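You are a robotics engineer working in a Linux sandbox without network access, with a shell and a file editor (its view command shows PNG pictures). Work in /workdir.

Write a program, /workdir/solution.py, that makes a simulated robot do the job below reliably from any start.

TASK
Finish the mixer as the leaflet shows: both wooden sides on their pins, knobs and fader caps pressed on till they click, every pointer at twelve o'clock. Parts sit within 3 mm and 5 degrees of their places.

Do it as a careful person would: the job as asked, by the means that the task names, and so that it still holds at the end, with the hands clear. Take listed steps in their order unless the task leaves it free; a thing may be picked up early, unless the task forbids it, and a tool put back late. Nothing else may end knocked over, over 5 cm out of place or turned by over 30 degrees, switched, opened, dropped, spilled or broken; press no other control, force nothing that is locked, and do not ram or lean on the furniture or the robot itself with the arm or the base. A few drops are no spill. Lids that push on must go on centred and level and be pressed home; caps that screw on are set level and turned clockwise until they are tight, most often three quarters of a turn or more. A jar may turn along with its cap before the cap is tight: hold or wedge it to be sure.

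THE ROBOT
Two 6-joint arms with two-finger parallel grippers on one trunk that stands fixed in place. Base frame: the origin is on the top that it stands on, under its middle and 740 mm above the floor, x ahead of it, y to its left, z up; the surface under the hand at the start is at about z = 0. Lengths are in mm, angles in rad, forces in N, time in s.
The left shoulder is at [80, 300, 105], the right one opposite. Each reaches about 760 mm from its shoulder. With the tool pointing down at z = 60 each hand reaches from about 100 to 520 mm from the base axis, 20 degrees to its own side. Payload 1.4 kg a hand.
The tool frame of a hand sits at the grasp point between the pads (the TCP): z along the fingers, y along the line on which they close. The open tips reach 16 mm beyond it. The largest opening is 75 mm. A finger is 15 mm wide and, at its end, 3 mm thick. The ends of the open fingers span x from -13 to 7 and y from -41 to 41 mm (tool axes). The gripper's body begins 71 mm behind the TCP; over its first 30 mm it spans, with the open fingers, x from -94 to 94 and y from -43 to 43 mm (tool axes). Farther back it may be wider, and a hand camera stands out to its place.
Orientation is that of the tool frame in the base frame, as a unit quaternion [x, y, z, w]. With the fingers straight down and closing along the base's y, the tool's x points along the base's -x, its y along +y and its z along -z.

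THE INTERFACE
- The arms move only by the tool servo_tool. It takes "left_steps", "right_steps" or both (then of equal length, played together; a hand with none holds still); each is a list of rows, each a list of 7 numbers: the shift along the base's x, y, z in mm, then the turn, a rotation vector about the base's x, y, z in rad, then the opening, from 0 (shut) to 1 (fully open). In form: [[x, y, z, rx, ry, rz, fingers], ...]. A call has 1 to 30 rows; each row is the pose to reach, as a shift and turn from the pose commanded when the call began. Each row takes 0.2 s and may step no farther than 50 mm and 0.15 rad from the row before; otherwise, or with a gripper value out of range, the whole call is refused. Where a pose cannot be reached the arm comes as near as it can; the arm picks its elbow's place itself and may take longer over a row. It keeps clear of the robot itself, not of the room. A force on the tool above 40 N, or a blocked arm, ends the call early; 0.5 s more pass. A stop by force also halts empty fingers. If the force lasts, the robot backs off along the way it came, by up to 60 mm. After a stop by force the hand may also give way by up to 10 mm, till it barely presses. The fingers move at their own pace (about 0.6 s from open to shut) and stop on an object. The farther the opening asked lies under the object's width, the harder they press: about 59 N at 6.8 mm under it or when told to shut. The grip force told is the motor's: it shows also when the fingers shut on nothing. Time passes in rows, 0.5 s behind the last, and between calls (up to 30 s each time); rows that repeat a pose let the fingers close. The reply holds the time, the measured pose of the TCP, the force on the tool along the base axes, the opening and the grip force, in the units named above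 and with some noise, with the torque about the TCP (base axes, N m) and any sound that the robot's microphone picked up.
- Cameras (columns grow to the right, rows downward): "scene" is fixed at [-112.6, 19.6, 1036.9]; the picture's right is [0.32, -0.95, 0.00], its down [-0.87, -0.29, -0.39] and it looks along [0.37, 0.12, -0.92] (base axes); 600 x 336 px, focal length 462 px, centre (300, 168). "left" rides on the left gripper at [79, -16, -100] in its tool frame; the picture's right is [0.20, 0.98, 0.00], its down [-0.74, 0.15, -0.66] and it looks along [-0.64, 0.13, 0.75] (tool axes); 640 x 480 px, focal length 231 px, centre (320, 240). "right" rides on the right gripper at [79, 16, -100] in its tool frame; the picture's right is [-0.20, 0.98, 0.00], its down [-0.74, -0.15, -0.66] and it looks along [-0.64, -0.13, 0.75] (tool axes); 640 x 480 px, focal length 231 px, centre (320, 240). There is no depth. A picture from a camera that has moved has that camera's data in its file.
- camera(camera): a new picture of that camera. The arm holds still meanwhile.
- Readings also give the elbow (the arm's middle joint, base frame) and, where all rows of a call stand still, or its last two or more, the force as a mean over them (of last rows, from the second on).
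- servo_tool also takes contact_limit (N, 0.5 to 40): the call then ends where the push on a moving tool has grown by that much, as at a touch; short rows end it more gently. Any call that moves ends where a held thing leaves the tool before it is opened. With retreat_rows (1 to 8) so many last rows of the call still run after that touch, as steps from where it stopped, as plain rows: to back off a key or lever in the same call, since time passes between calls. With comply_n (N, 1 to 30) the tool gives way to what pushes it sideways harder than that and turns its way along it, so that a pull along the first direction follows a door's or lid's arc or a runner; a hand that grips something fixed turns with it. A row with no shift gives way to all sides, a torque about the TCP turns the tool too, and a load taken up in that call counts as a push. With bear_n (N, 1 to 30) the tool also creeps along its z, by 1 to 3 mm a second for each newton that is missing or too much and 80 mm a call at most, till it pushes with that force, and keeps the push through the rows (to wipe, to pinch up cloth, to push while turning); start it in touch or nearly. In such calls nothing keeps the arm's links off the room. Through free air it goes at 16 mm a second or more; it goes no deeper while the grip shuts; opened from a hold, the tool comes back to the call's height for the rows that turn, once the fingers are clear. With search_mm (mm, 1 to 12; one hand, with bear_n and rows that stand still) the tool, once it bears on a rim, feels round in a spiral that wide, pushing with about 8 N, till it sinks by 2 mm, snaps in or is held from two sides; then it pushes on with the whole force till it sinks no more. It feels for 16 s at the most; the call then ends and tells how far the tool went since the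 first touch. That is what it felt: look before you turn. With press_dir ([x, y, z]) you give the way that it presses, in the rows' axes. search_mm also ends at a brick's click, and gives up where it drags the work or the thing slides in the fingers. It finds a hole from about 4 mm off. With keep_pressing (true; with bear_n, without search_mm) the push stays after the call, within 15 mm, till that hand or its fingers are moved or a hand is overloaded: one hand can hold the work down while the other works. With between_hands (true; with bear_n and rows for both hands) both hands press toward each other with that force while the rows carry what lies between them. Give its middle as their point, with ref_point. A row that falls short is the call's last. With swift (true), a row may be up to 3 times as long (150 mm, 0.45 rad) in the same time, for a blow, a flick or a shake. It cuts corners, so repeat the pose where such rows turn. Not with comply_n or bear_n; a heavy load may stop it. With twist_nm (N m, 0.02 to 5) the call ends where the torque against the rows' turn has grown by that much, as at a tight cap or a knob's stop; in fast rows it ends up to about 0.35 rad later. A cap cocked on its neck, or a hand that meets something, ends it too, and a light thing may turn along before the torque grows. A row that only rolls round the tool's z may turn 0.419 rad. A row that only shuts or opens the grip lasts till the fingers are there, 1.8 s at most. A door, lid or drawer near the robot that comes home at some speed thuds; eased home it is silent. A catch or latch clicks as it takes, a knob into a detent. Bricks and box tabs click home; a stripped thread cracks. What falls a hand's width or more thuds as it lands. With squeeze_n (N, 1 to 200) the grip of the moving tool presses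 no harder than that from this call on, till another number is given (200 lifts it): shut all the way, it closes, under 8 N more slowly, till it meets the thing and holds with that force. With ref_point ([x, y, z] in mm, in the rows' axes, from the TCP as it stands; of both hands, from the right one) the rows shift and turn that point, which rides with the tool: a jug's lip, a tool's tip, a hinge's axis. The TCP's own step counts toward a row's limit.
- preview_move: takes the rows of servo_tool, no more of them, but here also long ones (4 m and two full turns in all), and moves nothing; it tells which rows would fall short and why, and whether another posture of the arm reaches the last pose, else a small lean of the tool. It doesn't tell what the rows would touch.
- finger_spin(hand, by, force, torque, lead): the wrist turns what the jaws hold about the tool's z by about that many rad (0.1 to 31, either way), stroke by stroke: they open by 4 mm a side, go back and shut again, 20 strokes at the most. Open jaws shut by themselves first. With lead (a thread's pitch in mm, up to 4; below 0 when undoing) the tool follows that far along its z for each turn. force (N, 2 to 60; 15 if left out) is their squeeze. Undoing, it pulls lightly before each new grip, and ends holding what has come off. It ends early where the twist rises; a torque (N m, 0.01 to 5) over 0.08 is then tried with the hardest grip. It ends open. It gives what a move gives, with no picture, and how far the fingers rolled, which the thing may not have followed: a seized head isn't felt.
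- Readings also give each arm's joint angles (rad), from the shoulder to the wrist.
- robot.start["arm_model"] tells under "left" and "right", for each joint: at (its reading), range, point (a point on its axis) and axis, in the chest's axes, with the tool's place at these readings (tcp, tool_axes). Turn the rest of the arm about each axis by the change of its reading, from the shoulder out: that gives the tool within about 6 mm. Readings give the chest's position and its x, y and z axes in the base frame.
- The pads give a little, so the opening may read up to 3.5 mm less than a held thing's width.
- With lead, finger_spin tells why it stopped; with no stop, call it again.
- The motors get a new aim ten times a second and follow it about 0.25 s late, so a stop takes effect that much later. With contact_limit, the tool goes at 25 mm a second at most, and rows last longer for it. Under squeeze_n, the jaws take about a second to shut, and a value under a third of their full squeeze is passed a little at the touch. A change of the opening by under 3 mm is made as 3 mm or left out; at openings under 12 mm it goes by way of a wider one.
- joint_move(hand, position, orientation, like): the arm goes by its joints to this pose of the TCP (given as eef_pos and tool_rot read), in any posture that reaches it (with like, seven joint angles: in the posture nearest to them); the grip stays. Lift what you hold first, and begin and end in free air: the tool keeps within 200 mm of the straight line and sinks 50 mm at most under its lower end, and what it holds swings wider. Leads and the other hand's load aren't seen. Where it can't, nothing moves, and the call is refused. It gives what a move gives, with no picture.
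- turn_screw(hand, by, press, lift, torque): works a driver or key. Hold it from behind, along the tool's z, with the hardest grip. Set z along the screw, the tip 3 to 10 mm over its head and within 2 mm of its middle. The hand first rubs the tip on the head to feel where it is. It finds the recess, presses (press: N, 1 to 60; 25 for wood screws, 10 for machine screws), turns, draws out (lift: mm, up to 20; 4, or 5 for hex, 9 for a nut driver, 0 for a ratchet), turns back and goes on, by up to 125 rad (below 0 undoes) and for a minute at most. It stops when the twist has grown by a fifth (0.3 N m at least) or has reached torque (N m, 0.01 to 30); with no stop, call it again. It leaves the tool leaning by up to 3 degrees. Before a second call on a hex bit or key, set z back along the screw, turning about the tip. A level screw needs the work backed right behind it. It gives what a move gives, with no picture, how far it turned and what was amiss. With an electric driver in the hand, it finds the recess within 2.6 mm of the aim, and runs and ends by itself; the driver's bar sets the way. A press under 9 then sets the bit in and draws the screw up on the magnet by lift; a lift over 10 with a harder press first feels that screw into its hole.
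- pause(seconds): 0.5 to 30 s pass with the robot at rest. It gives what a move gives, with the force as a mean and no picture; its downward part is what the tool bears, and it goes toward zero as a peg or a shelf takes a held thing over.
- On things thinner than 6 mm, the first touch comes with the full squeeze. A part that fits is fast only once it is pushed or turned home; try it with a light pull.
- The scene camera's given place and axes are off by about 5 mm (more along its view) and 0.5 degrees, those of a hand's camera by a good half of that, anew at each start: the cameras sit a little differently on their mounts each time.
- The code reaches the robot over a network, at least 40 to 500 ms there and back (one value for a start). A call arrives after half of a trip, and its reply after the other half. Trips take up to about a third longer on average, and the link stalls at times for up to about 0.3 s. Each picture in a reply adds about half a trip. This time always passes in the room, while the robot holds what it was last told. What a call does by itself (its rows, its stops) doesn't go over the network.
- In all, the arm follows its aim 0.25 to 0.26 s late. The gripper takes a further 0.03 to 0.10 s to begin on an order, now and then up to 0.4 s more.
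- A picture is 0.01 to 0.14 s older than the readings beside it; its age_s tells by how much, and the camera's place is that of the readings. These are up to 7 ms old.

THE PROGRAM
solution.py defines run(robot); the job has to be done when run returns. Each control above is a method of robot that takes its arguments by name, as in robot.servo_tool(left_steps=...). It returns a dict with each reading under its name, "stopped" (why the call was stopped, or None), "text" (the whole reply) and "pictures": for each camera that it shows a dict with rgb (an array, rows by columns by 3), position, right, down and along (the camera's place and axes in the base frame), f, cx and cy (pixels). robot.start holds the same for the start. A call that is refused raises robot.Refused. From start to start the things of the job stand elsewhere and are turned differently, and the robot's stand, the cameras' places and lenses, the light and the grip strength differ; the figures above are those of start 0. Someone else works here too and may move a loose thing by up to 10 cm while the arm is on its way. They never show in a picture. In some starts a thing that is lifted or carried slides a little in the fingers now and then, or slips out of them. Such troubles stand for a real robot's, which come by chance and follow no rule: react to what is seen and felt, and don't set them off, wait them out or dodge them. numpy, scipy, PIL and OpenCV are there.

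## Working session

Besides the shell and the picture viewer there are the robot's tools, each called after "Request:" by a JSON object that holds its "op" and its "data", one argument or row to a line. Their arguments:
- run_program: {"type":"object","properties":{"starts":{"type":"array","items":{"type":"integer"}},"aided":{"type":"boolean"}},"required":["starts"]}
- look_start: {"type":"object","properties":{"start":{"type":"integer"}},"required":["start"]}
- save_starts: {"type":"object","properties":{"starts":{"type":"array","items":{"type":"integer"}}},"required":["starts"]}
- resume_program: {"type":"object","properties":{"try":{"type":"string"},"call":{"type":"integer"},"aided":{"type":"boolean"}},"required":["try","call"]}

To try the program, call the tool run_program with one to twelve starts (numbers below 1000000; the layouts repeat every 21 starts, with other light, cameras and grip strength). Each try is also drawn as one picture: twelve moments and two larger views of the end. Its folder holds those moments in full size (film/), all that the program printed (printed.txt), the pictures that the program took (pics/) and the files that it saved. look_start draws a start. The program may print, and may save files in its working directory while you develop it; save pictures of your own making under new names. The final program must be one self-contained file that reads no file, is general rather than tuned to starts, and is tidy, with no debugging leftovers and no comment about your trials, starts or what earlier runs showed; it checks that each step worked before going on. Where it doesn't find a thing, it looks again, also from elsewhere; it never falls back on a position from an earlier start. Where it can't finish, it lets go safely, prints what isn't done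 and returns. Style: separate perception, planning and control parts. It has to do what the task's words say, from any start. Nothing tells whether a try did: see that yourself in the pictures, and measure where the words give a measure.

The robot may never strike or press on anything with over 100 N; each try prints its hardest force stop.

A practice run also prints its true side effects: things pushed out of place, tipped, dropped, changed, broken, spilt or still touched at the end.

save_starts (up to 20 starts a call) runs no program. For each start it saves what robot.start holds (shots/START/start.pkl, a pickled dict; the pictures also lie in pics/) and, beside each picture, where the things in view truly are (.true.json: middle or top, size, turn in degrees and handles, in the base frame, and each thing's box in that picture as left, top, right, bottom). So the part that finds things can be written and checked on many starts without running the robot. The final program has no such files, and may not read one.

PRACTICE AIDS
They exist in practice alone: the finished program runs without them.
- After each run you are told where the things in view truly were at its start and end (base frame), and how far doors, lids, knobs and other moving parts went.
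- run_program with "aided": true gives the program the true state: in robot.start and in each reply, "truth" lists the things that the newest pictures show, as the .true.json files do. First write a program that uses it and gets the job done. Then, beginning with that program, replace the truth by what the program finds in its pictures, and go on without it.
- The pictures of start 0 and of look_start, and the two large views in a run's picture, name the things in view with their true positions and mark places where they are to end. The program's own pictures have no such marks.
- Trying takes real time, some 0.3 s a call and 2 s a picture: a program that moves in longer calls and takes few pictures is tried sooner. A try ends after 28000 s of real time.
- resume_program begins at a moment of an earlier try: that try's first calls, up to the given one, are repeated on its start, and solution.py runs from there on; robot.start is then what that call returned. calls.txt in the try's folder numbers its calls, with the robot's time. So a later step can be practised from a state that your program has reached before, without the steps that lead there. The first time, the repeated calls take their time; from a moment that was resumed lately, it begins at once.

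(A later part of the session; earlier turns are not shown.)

Request:
{"op": "run_program", "data": {
  "starts": [60,61,62,63,64,65,66,67,68,69,70,71]
}}

```text
start 60: the program ran to its end; ended at 1338 s after 506 calls; force stops 0; side effects: none; picture: runs/030_start60/film.png
truly, at the start (base frame, mm): mixer middle [323.0, -22.0, 31.0], turned -89.0 degrees; walnut side panel middle [325.0, 143.0, 27.0], turned -91.0 degrees; walnut side panel middle [155.0, -87.0, 27.0], turned -177.0 degrees; red mixer knob middle [166.0, 189.0, 9.0], turned 161.0 degrees; red mixer knob middle [248.0, -283.0, 9.0], turned -81.0 degrees; red mixer knob middle [383.0, 277.0, 9.0], turned -178.0 degrees; red mixer knob middle [93.0, -130.0, 9.0], turned 28.0 degrees; blue mixer knob middle [367.0, 182.0, 9.0], turned 50.0 degrees; blue mixer knob middle [219.0, -216.0, 9.0], turned -58.0 degrees; blue mixer knob middle [319.0, 252.0, 9.0], turned 151.0 degrees; yellow mixer knob middle [397.0, -209.0, 9.0], turned -22.0 degrees; white fader cap middle [251.0, 325.0, 7.0], turned 65.0 degrees; white fader cap middle [383.0, -368.0, 7.0], turned -96.0 degrees; white fader cap middle [242.0, 221.0, 7.0], turned 163.0 degrees; white fader cap middle [443.0, -230.0, 7.0], turned 119.0 degrees; green fader cap middle [407.0, 187.0, 7.0], turned -72.0 degrees
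truly, at the end (base frame, mm): mixer middle [323.0, -22.0, 31.0], turned -89.0 degrees; walnut side panel middle [321.0, 93.0, 33.0], turned -89.0 degrees; walnut side panel middle [324.0, -136.0, 33.0], turned 91.0 degrees; red mixer knob middle [391.0, -19.0, 59.0], turned -89.0 degrees; red mixer knob middle [390.0, 61.0, 59.0], turned -87.0 degrees; red mixer knob middle [390.0, 21.0, 59.0], turned -89.0 degrees; red mixer knob middle [391.0, -59.0, 59.0], turned -90.0 degrees; blue mixer knob middle [348.0, 21.0, 59.0], turned -89.0 degrees; blue mixer knob middle [348.0, 61.0, 59.0], turned -89.0 degrees; blue mixer knob middle [349.0, -59.0, 59.0], turned -90.0 degrees; blue mixer knob middle [349.0, -19.0, 59.0], turned -89.0 degrees; yellow mixer knob middle [371.0, -101.0, 59.0], turned -89.0 degrees; white fader cap middle [292.0, 60.0, 57.0], turned 91.0 degrees; white fader cap middle [283.0, -20.0, 57.0], turned -89.0 degrees; white fader cap middle [267.0, 20.0, 57.0], turned -90.0 degrees; white fader cap middle [261.0, -60.0, 57.0], turned -89.0 degrees
walnut side: it would not go on
blue knob: it is not where it was seen
The mixer is finished.

start 61: the program ran to its end; ended at 1102 s after 450 calls; force stops 0; side effects: none; picture: runs/030_start61/film.png
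truly, at the start (base frame, mm): mixer middle [348.0, -128.0, 31.0], turned -85.0 degrees; walnut side panel middle [386.0, 59.0, 27.0], turned -89.0 degrees; walnut side panel middle [312.0, -283.0, 27.0], turned -91.0 degrees; red mixer knob middle [240.0, 105.0, 9.0], turned 34.0 degrees; red mixer knob middle [384.0, -395.0, 9.0], turned 70.0 degrees; red mixer knob middle [365.0, 135.0, 9.0], turned 92.0 degrees; red mixer knob middle [172.0, -232.0, 9.0], turned -161.0 degrees; blue mixer knob middle [265.0, 257.0, 9.0], turned 178.0 degrees; blue mixer knob middle [452.0, -291.0, 9.0], turned 173.0 degrees; blue mixer knob middle [433.0, 134.0, 9.0], turned 10.0 degrees; yellow mixer knob middle [253.0, -325.0, 9.0], turned -44.0 degrees; white fader cap middle [176.0, 132.0, 7.0], turned 9.0 degrees; white fader cap middle [431.0, -414.0, 7.0], turned -16.0 degrees; white fader cap middle [162.0, 81.0, 7.0], turned -75.0 degrees; white fader cap middle [487.0, -386.0, 7.0], turned -97.0 degrees; green fader cap middle [318.0, 156.0, 7.0], turned 119.0 degrees
truly, at the end (base frame, mm): mixer middle [348.0, -128.0, 31.0], turned -85.0 degrees; walnut side panel middle [338.0, -15.0, 33.0], turned -85.0 degrees; walnut side panel middle [357.0, -241.0, 33.0], turned -85.0 degrees; red mixer knob middle [419.0, -160.0, 59.0], turned -83.0 degrees; red mixer knob middle [408.0, -41.0, 59.0], turned -86.0 degrees; red mixer knob middle [415.0, -120.0, 59.0], turned -85.0 degrees; red mixer knob middle [412.0, -80.0, 59.0], turned -86.0 degrees; blue mixer knob middle [373.0, -124.0, 59.0], turned -85.0 degrees; blue mixer knob middle [370.0, -84.0, 59.0], turned -84.0 degrees; blue mixer knob middle [377.0, -164.0, 59.0], turned -84.0 degrees; blue mixer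 knob middle [367.0, -44.0, 59.0], turned -84.0 degrees; yellow mixer knob middle [401.0, -204.0, 59.0], turned -85.0 degrees; white fader cap middle [311.0, -49.0, 57.0], turned 95.0 degrees; white fader cap middle [308.0, -129.0, 57.0], turned 95.0 degrees; white fader cap middle [289.0, -91.0, 57.0], turned -85.0 degrees; white fader cap middle [289.0, -171.0, 57.0], turned -85.0 degrees
The mixer is finished.

start 62: the program crashed; ended at 1042 s after 416 calls; force stops 0; side effects: none; picture: runs/030_start62/film.png
truly, at the start (base frame, mm): mixer middle [206.0, -20.0, 31.0], turned 2.0 degrees; walnut side panel middle [242.0, 203.0, 27.0], turned 92.0 degrees; walnut side panel middle [397.0, -45.0, 27.0], turned 18.0 degrees; red mixer knob middle [60.0, 104.0, 9.0], turned 93.0 degrees; red mixer knob middle [338.0, -270.0, 9.0], turned -85.0 degrees; red mixer knob middle [88.0, -172.0, 9.0], turned -87.0 degrees; blue mixer knob middle [292.0, 166.0, 9.0], turned -97.0 degrees; blue mixer knob middle [252.0, -208.0, 9.0], turned -36.0 degrees; blue mixer knob middle [173.0, -240.0, 9.0], turned -98.0 degrees; blue mixer knob middle [367.0, 93.0, 9.0], turned -8.0 degrees; yellow mixer knob middle [176.0, -163.0, 9.0], turned -49.0 degrees; white fader cap middle [388.0, -243.0, 7.0], turned 44.0 degrees; white fader cap middle [278.0, 119.0, 7.0], turned -106.0 degrees; white fader cap middle [349.0, -170.0, 7.0], turned -105.0 degrees; green fader cap middle [195.0, 109.0, 7.0], turned -94.0 degrees; green patch plug middle [355.0, -381.0, 5.0], turned 90.0 degrees
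truly, at the end (base frame, mm): mixer middle [206.0, -20.0, 31.0], turned 2.0 degrees; walnut side panel middle [92.0, -24.0, 33.0], turned 2.0 degrees; walnut side panel middle [320.0, -17.0, 33.0], turned -178.0 degrees; red mixer knob middle [202.0, 48.0, 59.0], turned 2.0 degrees; red mixer knob middle [122.0, 45.0, 59.0], turned 3.0 degrees; red mixer knob middle [162.0, 46.0, 59.0], turned 2.0 degrees; red mixer knob middle [242.0, 49.0, 59.0], turned 2.0 degrees; blue mixer knob middle [163.0, 4.0, 59.0], turned 1.0 degrees; blue mixer knob middle [123.0, 3.0, 59.0], turned 3.0 degrees; blue mixer knob middle [203.0, 6.0, 59.0], turned 2.0 degrees; blue mixer knob middle [243.0, 7.0, 59.0], turned 3.0 degrees; yellow mixer knob middle [285.0, 29.0, 59.0], turned 2.0 degrees; white fader cap middle [163.0, 245.0, 7.0], turned -126.0 degrees; white fader cap middle [166.0, -77.0, 57.0], turned -178.0 degrees; white fader cap middle [246.0, -81.0, 57.0], turned -178.0 degrees; white fader cap middle [205.0, -60.0, 57.0], turned 1.0 degrees
red knob: the arm fell short
Traceback (most recent call last):
  File "solution.py", line 1919, in run
    job.complete(kind)
    ~~~~~~~~~~~~^^^^^^
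  File "solution.py", line 1907, in complete
    self.advance(kind)
    ~~~~~~~~~~~~^^^^^^
  File "solution.py", line 1891, in advance
    if move := self.inspect(move):
               ~~~~~~~~~~~~^^^^^^
  File "solution.py", line 1685, in inspect
    if self.arm.can_reach(np.array([*self.way_down(tool, move.opening), self.arm.joints(tool, -4)])):
       ~~~~~~~~~~~~~~~~~~^^^^^^^^^^^^^^^^^^^^^^^^^^^^^^^^^^^^^^^^^^^^^^^^^^^^^^^^^^^^^^^^^^^^^^^^^^^
  File "solution.py", line 1438, in can_reach
    return self.robot.preview_move(**rows)["text"].startswith("every row is in reach")
           ~~~~~~~~~~~~~~~~~~~~~~~^^^^^^^^
  File "solution.py", line 1941, in g
    PICS[0]+=1; return f(**k)
                       ~^^^^^
Refused: row 21 goes too far

start 63: the program ran to its end; ended at 1054 s after 476 calls; force stops 0; side effects: none; picture: runs/030_start63/film.png
truly, at the start (base frame, mm): mixer middle [351.0, 87.0, 31.0], turned -89.0 degrees; walnut side panel middle [294.0, 243.0, 27.0], turned -90.0 degrees; walnut side panel middle [197.0, -29.0, 27.0], turned -175.0 degrees; red mixer knob middle [276.0, 321.0, 9.0], turned 143.0 degrees; red mixer knob middle [265.0, -239.0, 9.0], turned 38.0 degrees; red mixer knob middle [419.0, 375.0, 9.0], turned 169.0 degrees; red mixer knob middle [124.0, -181.0, 9.0], turned 9.0 degrees; blue mixer knob middle [339.0, 361.0, 9.0], turned -157.0 degrees; blue mixer knob middle [462.0, -94.0, 9.0], turned -134.0 degrees; blue mixer knob middle [332.0, -238.0, 9.0], turned 19.0 degrees; blue mixer knob middle [371.0, 314.0, 9.0], turned 164.0 degrees; yellow mixer knob middle [276.0, -102.0, 9.0], turned -39.0 degrees; white fader cap middle [392.0, -222.0, 7.0], turned 157.0 degrees; white fader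 cap middle [167.0, 240.0, 7.0], turned -101.0 degrees; white fader cap middle [403.0, -101.0, 7.0], turned 80.0 degrees; green fader cap middle [468.0, 273.0, 7.0], turned -122.0 degrees
truly, at the end (base frame, mm): mixer middle [351.0, 87.0, 31.0], turned -89.0 degrees; walnut side panel middle [348.0, 201.0, 33.0], turned -89.0 degrees; walnut side panel middle [354.0, -27.0, 33.0], turned 92.0 degrees; red mixer knob middle [419.0, 91.0, 59.0], turned -88.0 degrees; red mixer knob middle [420.0, 51.0, 59.0], turned -89.0 degrees; red mixer knob middle [418.0, 131.0, 59.0], turned -90.0 degrees; red mixer knob middle [417.0, 171.0, 59.0], turned -88.0 degrees; blue mixer knob middle [376.0, 130.0, 59.0], turned -88.0 degrees; blue mixer knob middle [375.0, 170.0, 59.0], turned -87.0 degrees; blue mixer knob middle [378.0, 50.0, 59.0], turned -87.0 degrees; blue mixer knob middle [377.0, 90.0, 59.0], turned -88.0 degrees; yellow mixer knob middle [400.0, 8.0, 59.0], turned -88.0 degrees; white fader cap middle [319.0, 168.0, 57.0], turned -88.0 degrees; white fader cap middle [295.0, 128.0, 57.0], turned 91.0 degrees; white fader cap middle [311.0, 88.0, 57.0], turned -88.0 degrees; white fader cap middle [290.0, 48.0, 57.0], turned 92.0 degrees
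The mixer is finished.

start 64: the program ran to its end; ended at 1069 s after 463 calls; force stops 0; side effects: none; picture: runs/030_start64/film.png
truly, at the start (base frame, mm): mixer middle [327.0, 20.0, 31.0], turned -90.0 degrees; walnut side panel middle [252.0, 171.0, 27.0], turned -91.0 degrees; walnut side panel middle [518.0, -253.0, 27.0], turned 94.0 degrees; red mixer knob middle [150.0, 98.0, 9.0], turned 51.0 degrees; red mixer knob middle [338.0, -246.0, 9.0], turned -104.0 degrees; red mixer knob middle [245.0, 348.0, 9.0], turned -1.0 degrees; red mixer knob middle [135.0, 31.0, 9.0], turned 161.0 degrees; blue mixer knob middle [372.0, 300.0, 9.0], turned 54.0 degrees; blue mixer knob middle [327.0, -135.0, 9.0], turned 154.0 degrees; blue mixer knob middle [190.0, -235.0, 9.0], turned -96.0 degrees; blue mixer knob middle [369.0, 213.0, 9.0], turned -164.0 degrees; yellow mixer knob middle [274.0, -149.0, 9.0], turned -30.0 degrees; white fader cap middle [294.0, 364.0, 7.0], turned 12.0 degrees; white fader cap middle [420.0, -172.0, 7.0], turned -5.0 degrees; white fader cap middle [460.0, -134.0, 7.0], turned 29.0 degrees; green fader cap middle [280.0, 263.0, 7.0], turned 12.0 degrees
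truly, at the end (base frame, mm): mixer middle [327.0, 20.0, 31.0], turned -90.0 degrees; walnut side panel middle [327.0, 134.0, 33.0], turned -90.0 degrees; walnut side panel middle [326.0, -94.0, 33.0], turned 90.0 degrees; red mixer knob middle [395.0, 102.0, 59.0], turned -89.0 degrees; red mixer knob middle [395.0, 22.0, 59.0], turned -90.0 degrees; red mixer knob middle [395.0, -18.0, 59.0], turned -90.0 degrees; red mixer knob middle [395.0, 62.0, 59.0], turned -91.0 degrees; blue mixer knob middle [353.0, 62.0, 59.0], turned -89.0 degrees; blue mixer knob middle [353.0, 102.0, 59.0], turned -91.0 degrees; blue mixer knob middle [353.0, 22.0, 59.0], turned -91.0 degrees; blue mixer knob middle [353.0, -18.0, 59.0], turned -90.0 degrees; yellow mixer knob middle [374.0, -60.0, 59.0], turned -90.0 degrees; white fader cap middle [272.0, 62.0, 57.0], turned 90.0 degrees; white fader cap middle [265.0, -18.0, 57.0], turned 89.0 degrees; white fader cap middle [287.0, 22.0, 57.0], turned -89.0 degrees; white fader cap middle [297.0, 102.0, 57.0], turned 90.0 degrees
red knob: it is not where it was seen
The mixer is finished.

start 65: the program ran to its end; ended at 1239 s after 465 calls; force stops 0; side effects: none; picture: runs/030_start65/film.png
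truly, at the start (base frame, mm): mixer middle [321.0, -134.0, 31.0], turned -89.0 degrees; walnut side panel middle [321.0, 39.0, 27.0], turned -98.0 degrees; walnut side panel middle [325.0, -283.0, 27.0], turned -89.0 degrees; red mixer knob middle [99.0, 1.0, 9.0], turned 57.0 degrees; red mixer knob middle [420.0, -395.0, 9.0], turned -104.0 degrees; red mixer knob middle [318.0, 233.0, 9.0], turned -152.0 degrees; red mixer knob middle [179.0, -189.0, 9.0], turned 85.0 degrees; blue mixer knob middle [336.0, 181.0, 9.0], turned 98.0 degrees; blue mixer knob middle [342.0, -323.0, 9.0], turned -46.0 degrees; blue mixer knob middle [434.0, 127.0, 9.0], turned -122.0 degrees; yellow mixer knob middle [265.0, -340.0, 9.0], turned -30.0 degrees; white fader cap middle [300.0, 142.0, 7.0], turned 74.0 degrees; white fader cap middle [310.0, -433.0, 7.0], turned 20.0 degrees; white fader cap middle [166.0, 20.0, 7.0], turned -77.0 degrees; white fader cap middle [424.0, -336.0, 7.0], turned 29.0 degrees; green fader cap middle [453.0, 9.0, 7.0], turned 163.0 degrees
truly, at the end (base frame, mm): mixer middle [321.0, -134.0, 31.0], turned -89.0 degrees; walnut side panel middle [320.0, -20.0, 33.0], turned -89.0 degrees; walnut side panel middle [322.0, -248.0, 33.0], turned -90.0 degrees; red mixer knob middle [390.0, -172.0, 59.0], turned -88.0 degrees; red mixer knob middle [389.0, -132.0, 59.0], turned -90.0 degrees; red mixer knob middle [388.0, -52.0, 59.0], turned -89.0 degrees; red mixer knob middle [389.0, -92.0, 59.0], turned -89.0 degrees; blue mixer knob middle [347.0, -132.0, 59.0], turned -90.0 degrees; blue mixer knob middle [348.0, -172.0, 59.0], turned -88.0 degrees; blue mixer knob middle [347.0, -92.0, 59.0], turned -90.0 degrees; blue mixer knob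 middle [346.0, -52.0, 59.0], turned -90.0 degrees; yellow mixer knob middle [369.0, -214.0, 59.0], turned -89.0 degrees; white fader cap middle [260.0, -173.0, 57.0], turned -90.0 degrees; white fader cap middle [290.0, -53.0, 57.0], turned 91.0 degrees; white fader cap middle [266.0, -93.0, 57.0], turned -90.0 degrees; white fader cap middle [281.0, -133.0, 57.0], turned 91.0 degrees
The mixer is finished.

start 66: the program ran to its end; ended at 1048 s after 445 calls; force stops 0; side effects: none; picture: runs/030_start66/film.png
truly, at the start (base frame, mm): mixer middle [256.0, 265.0, 31.0], turned -93.0 degrees; walnut side panel middle [408.0, 624.0, 27.0], turned 93.0 degrees; walnut side panel middle [183.0, 15.0, 27.0], turned 13.0 degrees; red mixer knob middle [317.0, 466.0, 9.0], turned -151.0 degrees; red mixer knob middle [391.0, 24.0, 9.0], turned -118.0 degrees; red mixer knob middle [307.0, 507.0, 9.0], turned -64.0 degrees; red mixer knob middle [239.0, 59.0, 9.0], turned 152.0 degrees; blue mixer knob middle [406.0, 557.0, 9.0], turned -139.0 degrees; blue mixer knob middle [381.0, 85.0, 9.0], turned -67.0 degrees; blue mixer knob middle [225.0, -109.0, 9.0], turned 180.0 degrees; blue mixer knob middle [478.0, 526.0, 9.0], turned -11.0 degrees; yellow mixer knob middle [297.0, 61.0, 9.0], turned -66.0 degrees; white fader cap middle [99.0, 550.0, 7.0], turned 67.0 degrees; white fader cap middle [346.0, -29.0, 7.0], turned 134.0 degrees; white fader cap middle [250.0, 526.0, 7.0], turned -91.0 degrees; white fader cap middle [448.0, 264.0, 7.0], turned -69.0 degrees
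truly, at the end (base frame, mm): mixer middle [256.0, 265.0, 31.0], turned -93.0 degrees; walnut side panel middle [251.0, 151.0, 33.0], turned 87.0 degrees; walnut side panel middle [262.0, 378.0, 33.0], turned 87.0 degrees; red mixer knob middle [322.0, 223.0, 59.0], turned -94.0 degrees; red mixer knob middle [329.0, 343.0, 59.0], turned -93.0 degrees; red mixer knob middle [326.0, 303.0, 59.0], turned -92.0 degrees; red mixer knob middle [324.0, 263.0, 59.0], turned -93.0 degrees; blue mixer knob middle [280.0, 225.0, 59.0], turned -93.0 degrees; blue mixer knob middle [282.0, 265.0, 59.0], turned -92.0 degrees; blue mixer knob middle [287.0, 345.0, 59.0], turned -92.0 degrees; blue mixer knob middle [285.0, 305.0, 59.0], turned -92.0 degrees; yellow mixer knob middle [299.0, 182.0, 59.0], turned -92.0 degrees; white fader cap middle [193.0, 230.0, 57.0], turned 88.0 degrees; white fader cap middle [204.0, 309.0, 57.0], turned -93.0 degrees; white fader cap middle [217.0, 269.0, 57.0], turned -93.0 degrees; white fader cap middle [231.0, 348.0, 57.0], turned 87.0 degrees
The mixer is finished.

start 67: the program ran to its end; ended at 1043 s after 456 calls; force stops 0; side effects: none; picture: runs/030_start67/film.png
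truly, at the start (base frame, mm): mixer middle [279.0, 365.0, 31.0], turned -1.0 degrees; walnut side panel middle [101.0, 569.0, 27.0], turned -4.0 degrees; walnut side panel middle [435.0, 64.0, 27.0], turned 100.0 degrees; red mixer knob middle [209.0, 621.0, 9.0], turned -142.0 degrees; red mixer knob middle [331.0, 703.0, 9.0], turned 172.0 degrees; blue mixer knob middle [231.0, 510.0, 9.0], turned -91.0 degrees; blue mixer knob middle [473.0, 163.0, 9.0], turned 163.0 degrees; blue mixer knob middle [252.0, 1.0, 9.0], turned 100.0 degrees; blue mixer knob middle [345.0, 630.0, 9.0], turned -78.0 degrees; white fader cap middle [153.0, 534.0, 7.0], turned -99.0 degrees; white fader cap middle [380.0, 131.0, 7.0], turned -92.0 degrees; white fader cap middle [272.0, 515.0, 7.0], turned -99.0 degrees; white fader cap middle [434.0, 201.0, 7.0], turned -170.0 degrees; green fader cap middle [391.0, 565.0, 7.0], turned 95.0 degrees; modular synthesiser middle [419.0, -370.0, 72.0], turned -90.0 degrees; red patch lead middle [293.0, -126.0, 2.0]
truly, at the end (base frame, mm): mixer middle [279.0, 365.0, 31.0], turned -1.0 degrees; walnut side panel middle [393.0, 363.0, 33.0], turned 179.0 degrees; walnut side panel middle [165.0, 367.0, 33.0], turned 179.0 degrees; red mixer knob middle [279.0, 433.0, 59.0], turned -1.0 degrees; red mixer knob middle [199.0, 435.0, 59.0], turned 0.0 degrees; red mixer knob middle [319.0, 433.0, 59.0], turned -1.0 degrees; red mixer knob middle [239.0, 434.0, 59.0], turned 0.0 degrees; blue mixer knob middle [238.0, 392.0, 59.0], turned 0.0 degrees; blue mixer knob middle [278.0, 391.0, 59.0], turned -1.0 degrees; blue mixer knob middle [318.0, 391.0, 59.0], turned 0.0 degrees; blue mixer knob middle [198.0, 393.0, 59.0], turned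 2.0 degrees; yellow mixer knob middle [360.0, 411.0, 59.0], turned 0.0 degrees; white fader cap middle [197.0, 337.0, 57.0], turned 179.0 degrees; white fader cap middle [316.0, 303.0, 57.0], turned 179.0 degrees; white fader cap middle [236.0, 311.0, 57.0], turned -2.0 degrees; white fader cap middle [276.0, 325.0, 57.0], turned -2.0 degrees
walnut side: stopped in row 3 (left hand): the held thing left the tool; the commanded pose is now the measured one
The mixer is finished.

start 68: the program ran to its end; ended at 3168 s after 1137 calls; force stops 0; side effects: none; picture: runs/030_start68/film.png
truly, at the start (base frame, mm): mixer middle [317.0, -17.0, 31.0], turned 175.0 degrees; walnut side panel middle [142.0, 291.0, 27.0], turned 178.0 degrees; walnut side panel middle [264.0, -158.0, 27.0], turned -94.0 degrees; red mixer knob middle [90.0, 75.0, 9.0], turned -45.0 degrees; red mixer knob middle [353.0, -298.0, 9.0], turned -100.0 degrees; red mixer knob middle [220.0, 197.0, 9.0], turned 42.0 degrees; red mixer knob middle [308.0, -239.0, 9.0], turned 177.0 degrees; blue mixer knob middle [347.0, 310.0, 9.0], turned 129.0 degrees; blue mixer knob middle [466.0, -219.0, 9.0], turned -85.0 degrees; blue mixer knob middle [13.0, -127.0, 9.0], turned 54.0 degrees; yellow mixer knob middle [389.0, -176.0, 9.0], turned -8.0 degrees; white fader cap middle [118.0, 148.0, 7.0], turned 58.0 degrees; white fader cap middle [373.0, -358.0, 7.0], turned -3.0 degrees; white fader cap middle [379.0, 211.0, 7.0], turned 113.0 degrees; white fader cap middle [416.0, -242.0, 7.0], turned -170.0 degrees; green fader cap middle [391.0, 163.0, 7.0], turned -47.0 degrees
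truly, at the end (base frame, mm): mixer middle [317.0, -17.0, 31.0], turned 175.0 degrees; walnut side panel middle [430.0, -28.0, 33.0], turned 175.0 degrees; walnut side panel middle [203.0, -7.0, 33.0], turned -5.0 degrees; red mixer knob middle [273.0, -81.0, 59.0], turned 178.0 degrees; red mixer knob middle [352.0, -89.0, 59.0], turned 175.0 degrees; red mixer knob middle [313.0, -85.0, 59.0], turned 176.0 degrees; red mixer knob middle [392.0, -92.0, 59.0], turned 173.0 degrees; blue mixer knob middle [277.0, -40.0, 59.0], turned 176.0 degrees; blue mixer knob middle [396.0, -50.0, 59.0], turned 175.0 degrees; blue mixer knob middle [316.0, -43.0, 59.0], turned 175.0 degrees; blue mixer knob middle [354.0, -7.0, 56.0], turned 166.0 degrees; yellow mixer knob middle [233.0, -57.0, 59.0], turned 176.0 degrees; white fader cap middle [285.0, 48.0, 57.0], turned -5.0 degrees; white fader cap middle [401.0, 5.0, 57.0], turned -5.0 degrees; white fader cap middle [364.0, 34.0, 57.0], turned -5.0 degrees; white fader cap middle [322.0, 22.0, 57.0], turned -5.0 degrees
blue knob: stopped in row 11 (right hand): the held thing left the tool; the commanded pose is now the measured one
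blue knob: none was found
blue knob: none was found
blue knob: none was found
blue knob: none can be reached
blue knob: none can be reached
blue knob: none can be reached
blue knob: none can be reached
blue knob: none can be reached
blue knob: none can be reached
blue knob: none can be reached
blue knob: none can be reached
blue knob: none can be reached
blue knob: none can be reached
blue knob: none can be reached
blue knob: none can be reached
blue knob: none can be reached
blue knob: none can be reached
blue knob: none can be reached
blue knob: none can be reached
blue knob: none can be reached
Not done: a blue knob is not fitted

start 69: the program ran to its end; ended at 934 s after 434 calls; force stops 0; side effects: none; picture: runs/030_start69/film.png
truly, at the start (base frame, mm): mixer middle [288.0, -211.0, 31.0], turned 176.0 degrees; walnut side panel middle [194.0, -60.0, 27.0], turned 80.0 degrees; walnut side panel middle [286.0, -347.0, 27.0], turned -86.0 degrees; red mixer knob middle [215.0, 36.0, 9.0], turned -87.0 degrees; red mixer knob middle [361.0, -582.0, 9.0], turned -1.0 degrees; red mixer knob middle [399.0, 92.0, 9.0], turned -95.0 degrees; red mixer knob middle [246.0, -394.0, 9.0], turned -167.0 degrees; blue mixer knob middle [282.0, 57.0, 9.0], turned -169.0 degrees; blue mixer knob middle [288.0, -448.0, 9.0], turned -68.0 degrees; blue mixer knob middle [121.0, -491.0, 9.0], turned 65.0 degrees; blue mixer knob middle [348.0, -61.0, 9.0], turned 32.0 degrees; yellow mixer knob middle [348.0, -495.0, 9.0], turned 80.0 degrees; white fader cap middle [231.0, 80.0, 7.0], turned -80.0 degrees; white fader cap middle [398.0, -496.0, 7.0], turned -5.0 degrees; white fader cap middle [393.0, -38.0, 7.0], turned -108.0 degrees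; white fader cap middle [499.0, -490.0, 7.0], turned -141.0 degrees
truly, at the end (base frame, mm): mixer middle [288.0, -211.0, 31.0], turned 176.0 degrees; walnut side panel middle [401.0, -218.0, 33.0], turned 176.0 degrees; walnut side panel middle [174.0, -204.0, 33.0], turned 176.0 degrees; red mixer knob middle [325.0, -282.0, 59.0], turned 176.0 degrees; red mixer knob middle [285.0, -279.0, 59.0], turned 177.0 degrees; red mixer knob middle [365.0, -285.0, 59.0], turned 175.0 degrees; red mixer knob middle [245.0, -276.0, 59.0], turned 176.0 degrees; blue mixer knob middle [328.0, -240.0, 59.0], turned 176.0 degrees; blue mixer knob middle [288.0, -237.0, 59.0], turned 176.0 degrees; blue mixer knob middle [368.0, -243.0, 59.0], turned 176.0 degrees; blue mixer knob middle [248.0, -234.0, 59.0], turned 176.0 degrees; yellow mixer knob middle [205.0, -252.0, 59.0], turned 176.0 degrees; white fader cap middle [293.0, -171.0, 57.0], turned -4.0 degrees; white fader cap middle [254.0, -147.0, 57.0], turned 176.0 degrees; white fader cap middle [334.0, -159.0, 57.0], turned -4.0 degrees; white fader cap middle [372.0, -187.0, 57.0], turned 176.0 degrees
walnut side: the arm fell short
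The mixer is finished.

start 70: the program ran to its end; ended at 1209 s after 484 calls; force stops 0; side effects: none; picture: runs/030_start70/film.png
truly, at the start (base frame, mm): mixer middle [276.0, -11.0, 31.0], turned -93.0 degrees; walnut side panel middle [450.0, 153.0, 27.0], turned -10.0 degrees; walnut side panel middle [382.0, -182.0, 27.0], turned -94.0 degrees; red mixer knob middle [126.0, 68.0, 9.0], turned -160.0 degrees; red mixer knob middle [283.0, -279.0, 9.0], turned -142.0 degrees; red mixer knob middle [419.0, 284.0, 9.0], turned -162.0 degrees; red mixer knob middle [193.0, -185.0, 9.0], turned 30.0 degrees; blue mixer knob middle [284.0, 320.0, 9.0], turned 124.0 degrees; blue mixer knob middle [340.0, -270.0, 9.0], turned 141.0 degrees; blue mixer knob middle [299.0, -355.0, 9.0], turned -144.0 degrees; blue mixer knob middle [395.0, 189.0, 9.0], turned -86.0 degrees; yellow mixer knob middle [245.0, -235.0, 9.0], turned -10.0 degrees; white fader cap middle [178.0, 233.0, 7.0], turned -22.0 degrees; white fader cap middle [367.0, -326.0, 7.0], turned 150.0 degrees; white fader cap middle [305.0, 148.0, 7.0], turned 58.0 degrees; white fader cap middle [443.0, -241.0, 7.0], turned -49.0 degrees
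truly, at the end (base frame, mm): mixer middle [304.0, -1.0, 31.0], turned -94.0 degrees; walnut side panel middle [311.0, 113.0, 33.0], turned -94.0 degrees; walnut side panel middle [297.0, -115.0, 33.0], turned -94.0 degrees; red mixer knob middle [377.0, 76.0, 59.0], turned -94.0 degrees; red mixer knob middle [372.0, -4.0, 59.0], turned -94.0 degrees; red mixer knob middle [374.0, 36.0, 59.0], turned -94.0 degrees; red mixer knob middle [369.0, -43.0, 59.0], turned -94.0 degrees; blue mixer knob middle [335.0, 79.0, 59.0], turned -93.0 degrees; blue mixer knob middle [330.0, -1.0, 59.0], turned -95.0 degrees; blue mixer knob middle [327.0, -41.0, 59.0], turned -93.0 degrees; blue mixer knob middle [333.0, 39.0, 59.0], turned -93.0 degrees; yellow mixer knob middle [346.0, -84.0, 59.0], turned -93.0 degrees; white fader cap middle [252.0, 44.0, 57.0], turned 86.0 degrees; white fader cap middle [240.0, -35.0, 57.0], turned -94.0 degrees; white fader cap middle [279.0, 83.0, 57.0], turned -94.0 degrees; white fader cap middle [264.0, 3.0, 57.0], turned 86.0 degrees
walnut side: it was not seen in the fingers
red knob: it would not click
The mixer is finished.

start 71: the program ran to its end; ended at 980 s after 453 calls; force stops 0; side effects: none; picture: runs/030_start71/film.png
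truly, at the start (base frame, mm): mixer middle [341.0, -28.0, 31.0], turned -94.0 degrees; walnut side panel middle [267.0, 130.0, 27.0], turned 92.0 degrees; walnut side panel middle [325.0, -183.0, 27.0], turned -89.0 degrees; red mixer knob middle [136.0, 45.0, 9.0], turned 166.0 degrees; red mixer knob middle [412.0, -339.0, 9.0], turned 107.0 degrees; red mixer knob middle [377.0, 214.0, 9.0], turned -25.0 degrees; red mixer knob middle [72.0, -55.0, 9.0], turned -64.0 degrees; blue mixer knob middle [380.0, 271.0, 9.0], turned 19.0 degrees; blue mixer knob middle [429.0, -235.0, 9.0], turned -69.0 degrees; blue mixer knob middle [343.0, -384.0, 9.0], turned -78.0 degrees; blue mixer knob middle [326.0, 243.0, 9.0], turned -165.0 degrees; yellow mixer knob middle [262.0, -221.0, 9.0], turned 40.0 degrees; white fader cap middle [101.0, 153.0, 7.0], turned 126.0 degrees; white fader cap middle [459.0, -323.0, 7.0], turned 86.0 degrees; white fader cap middle [269.0, 184.0, 7.0], turned -115.0 degrees; white fader cap middle [367.0, -328.0, 7.0], turned -7.0 degrees
truly, at the end (base frame, mm): mixer middle [341.0, -28.0, 31.0], turned -94.0 degrees; walnut side panel middle [349.0, 86.0, 33.0], turned 86.0 degrees; walnut side panel middle [333.0, -142.0, 33.0], turned -94.0 degrees; red mixer knob middle [409.0, -31.0, 59.0], turned -94.0 degrees; red mixer knob middle [412.0, 9.0, 59.0], turned -93.0 degrees; red mixer knob middle [415.0, 49.0, 59.0], turned -92.0 degrees; red mixer knob middle [406.0, -71.0, 59.0], turned -94.0 degrees; blue mixer knob middle [373.0, 52.0, 59.0], turned -92.0 degrees; blue mixer knob middle [365.0, -68.0, 59.0], turned -94.0 degrees; blue mixer knob middle [367.0, -28.0, 59.0], turned -95.0 degrees; blue mixer knob middle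 [370.0, 12.0, 59.0], turned -94.0 degrees; yellow mixer knob middle [382.0, -111.0, 59.0], turned -94.0 degrees; white fader cap middle [317.0, 56.0, 57.0], turned 86.0 degrees; white fader cap middle [277.0, -62.0, 57.0], turned 85.0 degrees; white fader cap middle [290.0, 18.0, 57.0], turned -95.0 degrees; white fader cap middle [302.0, -23.0, 57.0], turned 86.0 degrees
The mixer is finished.
```

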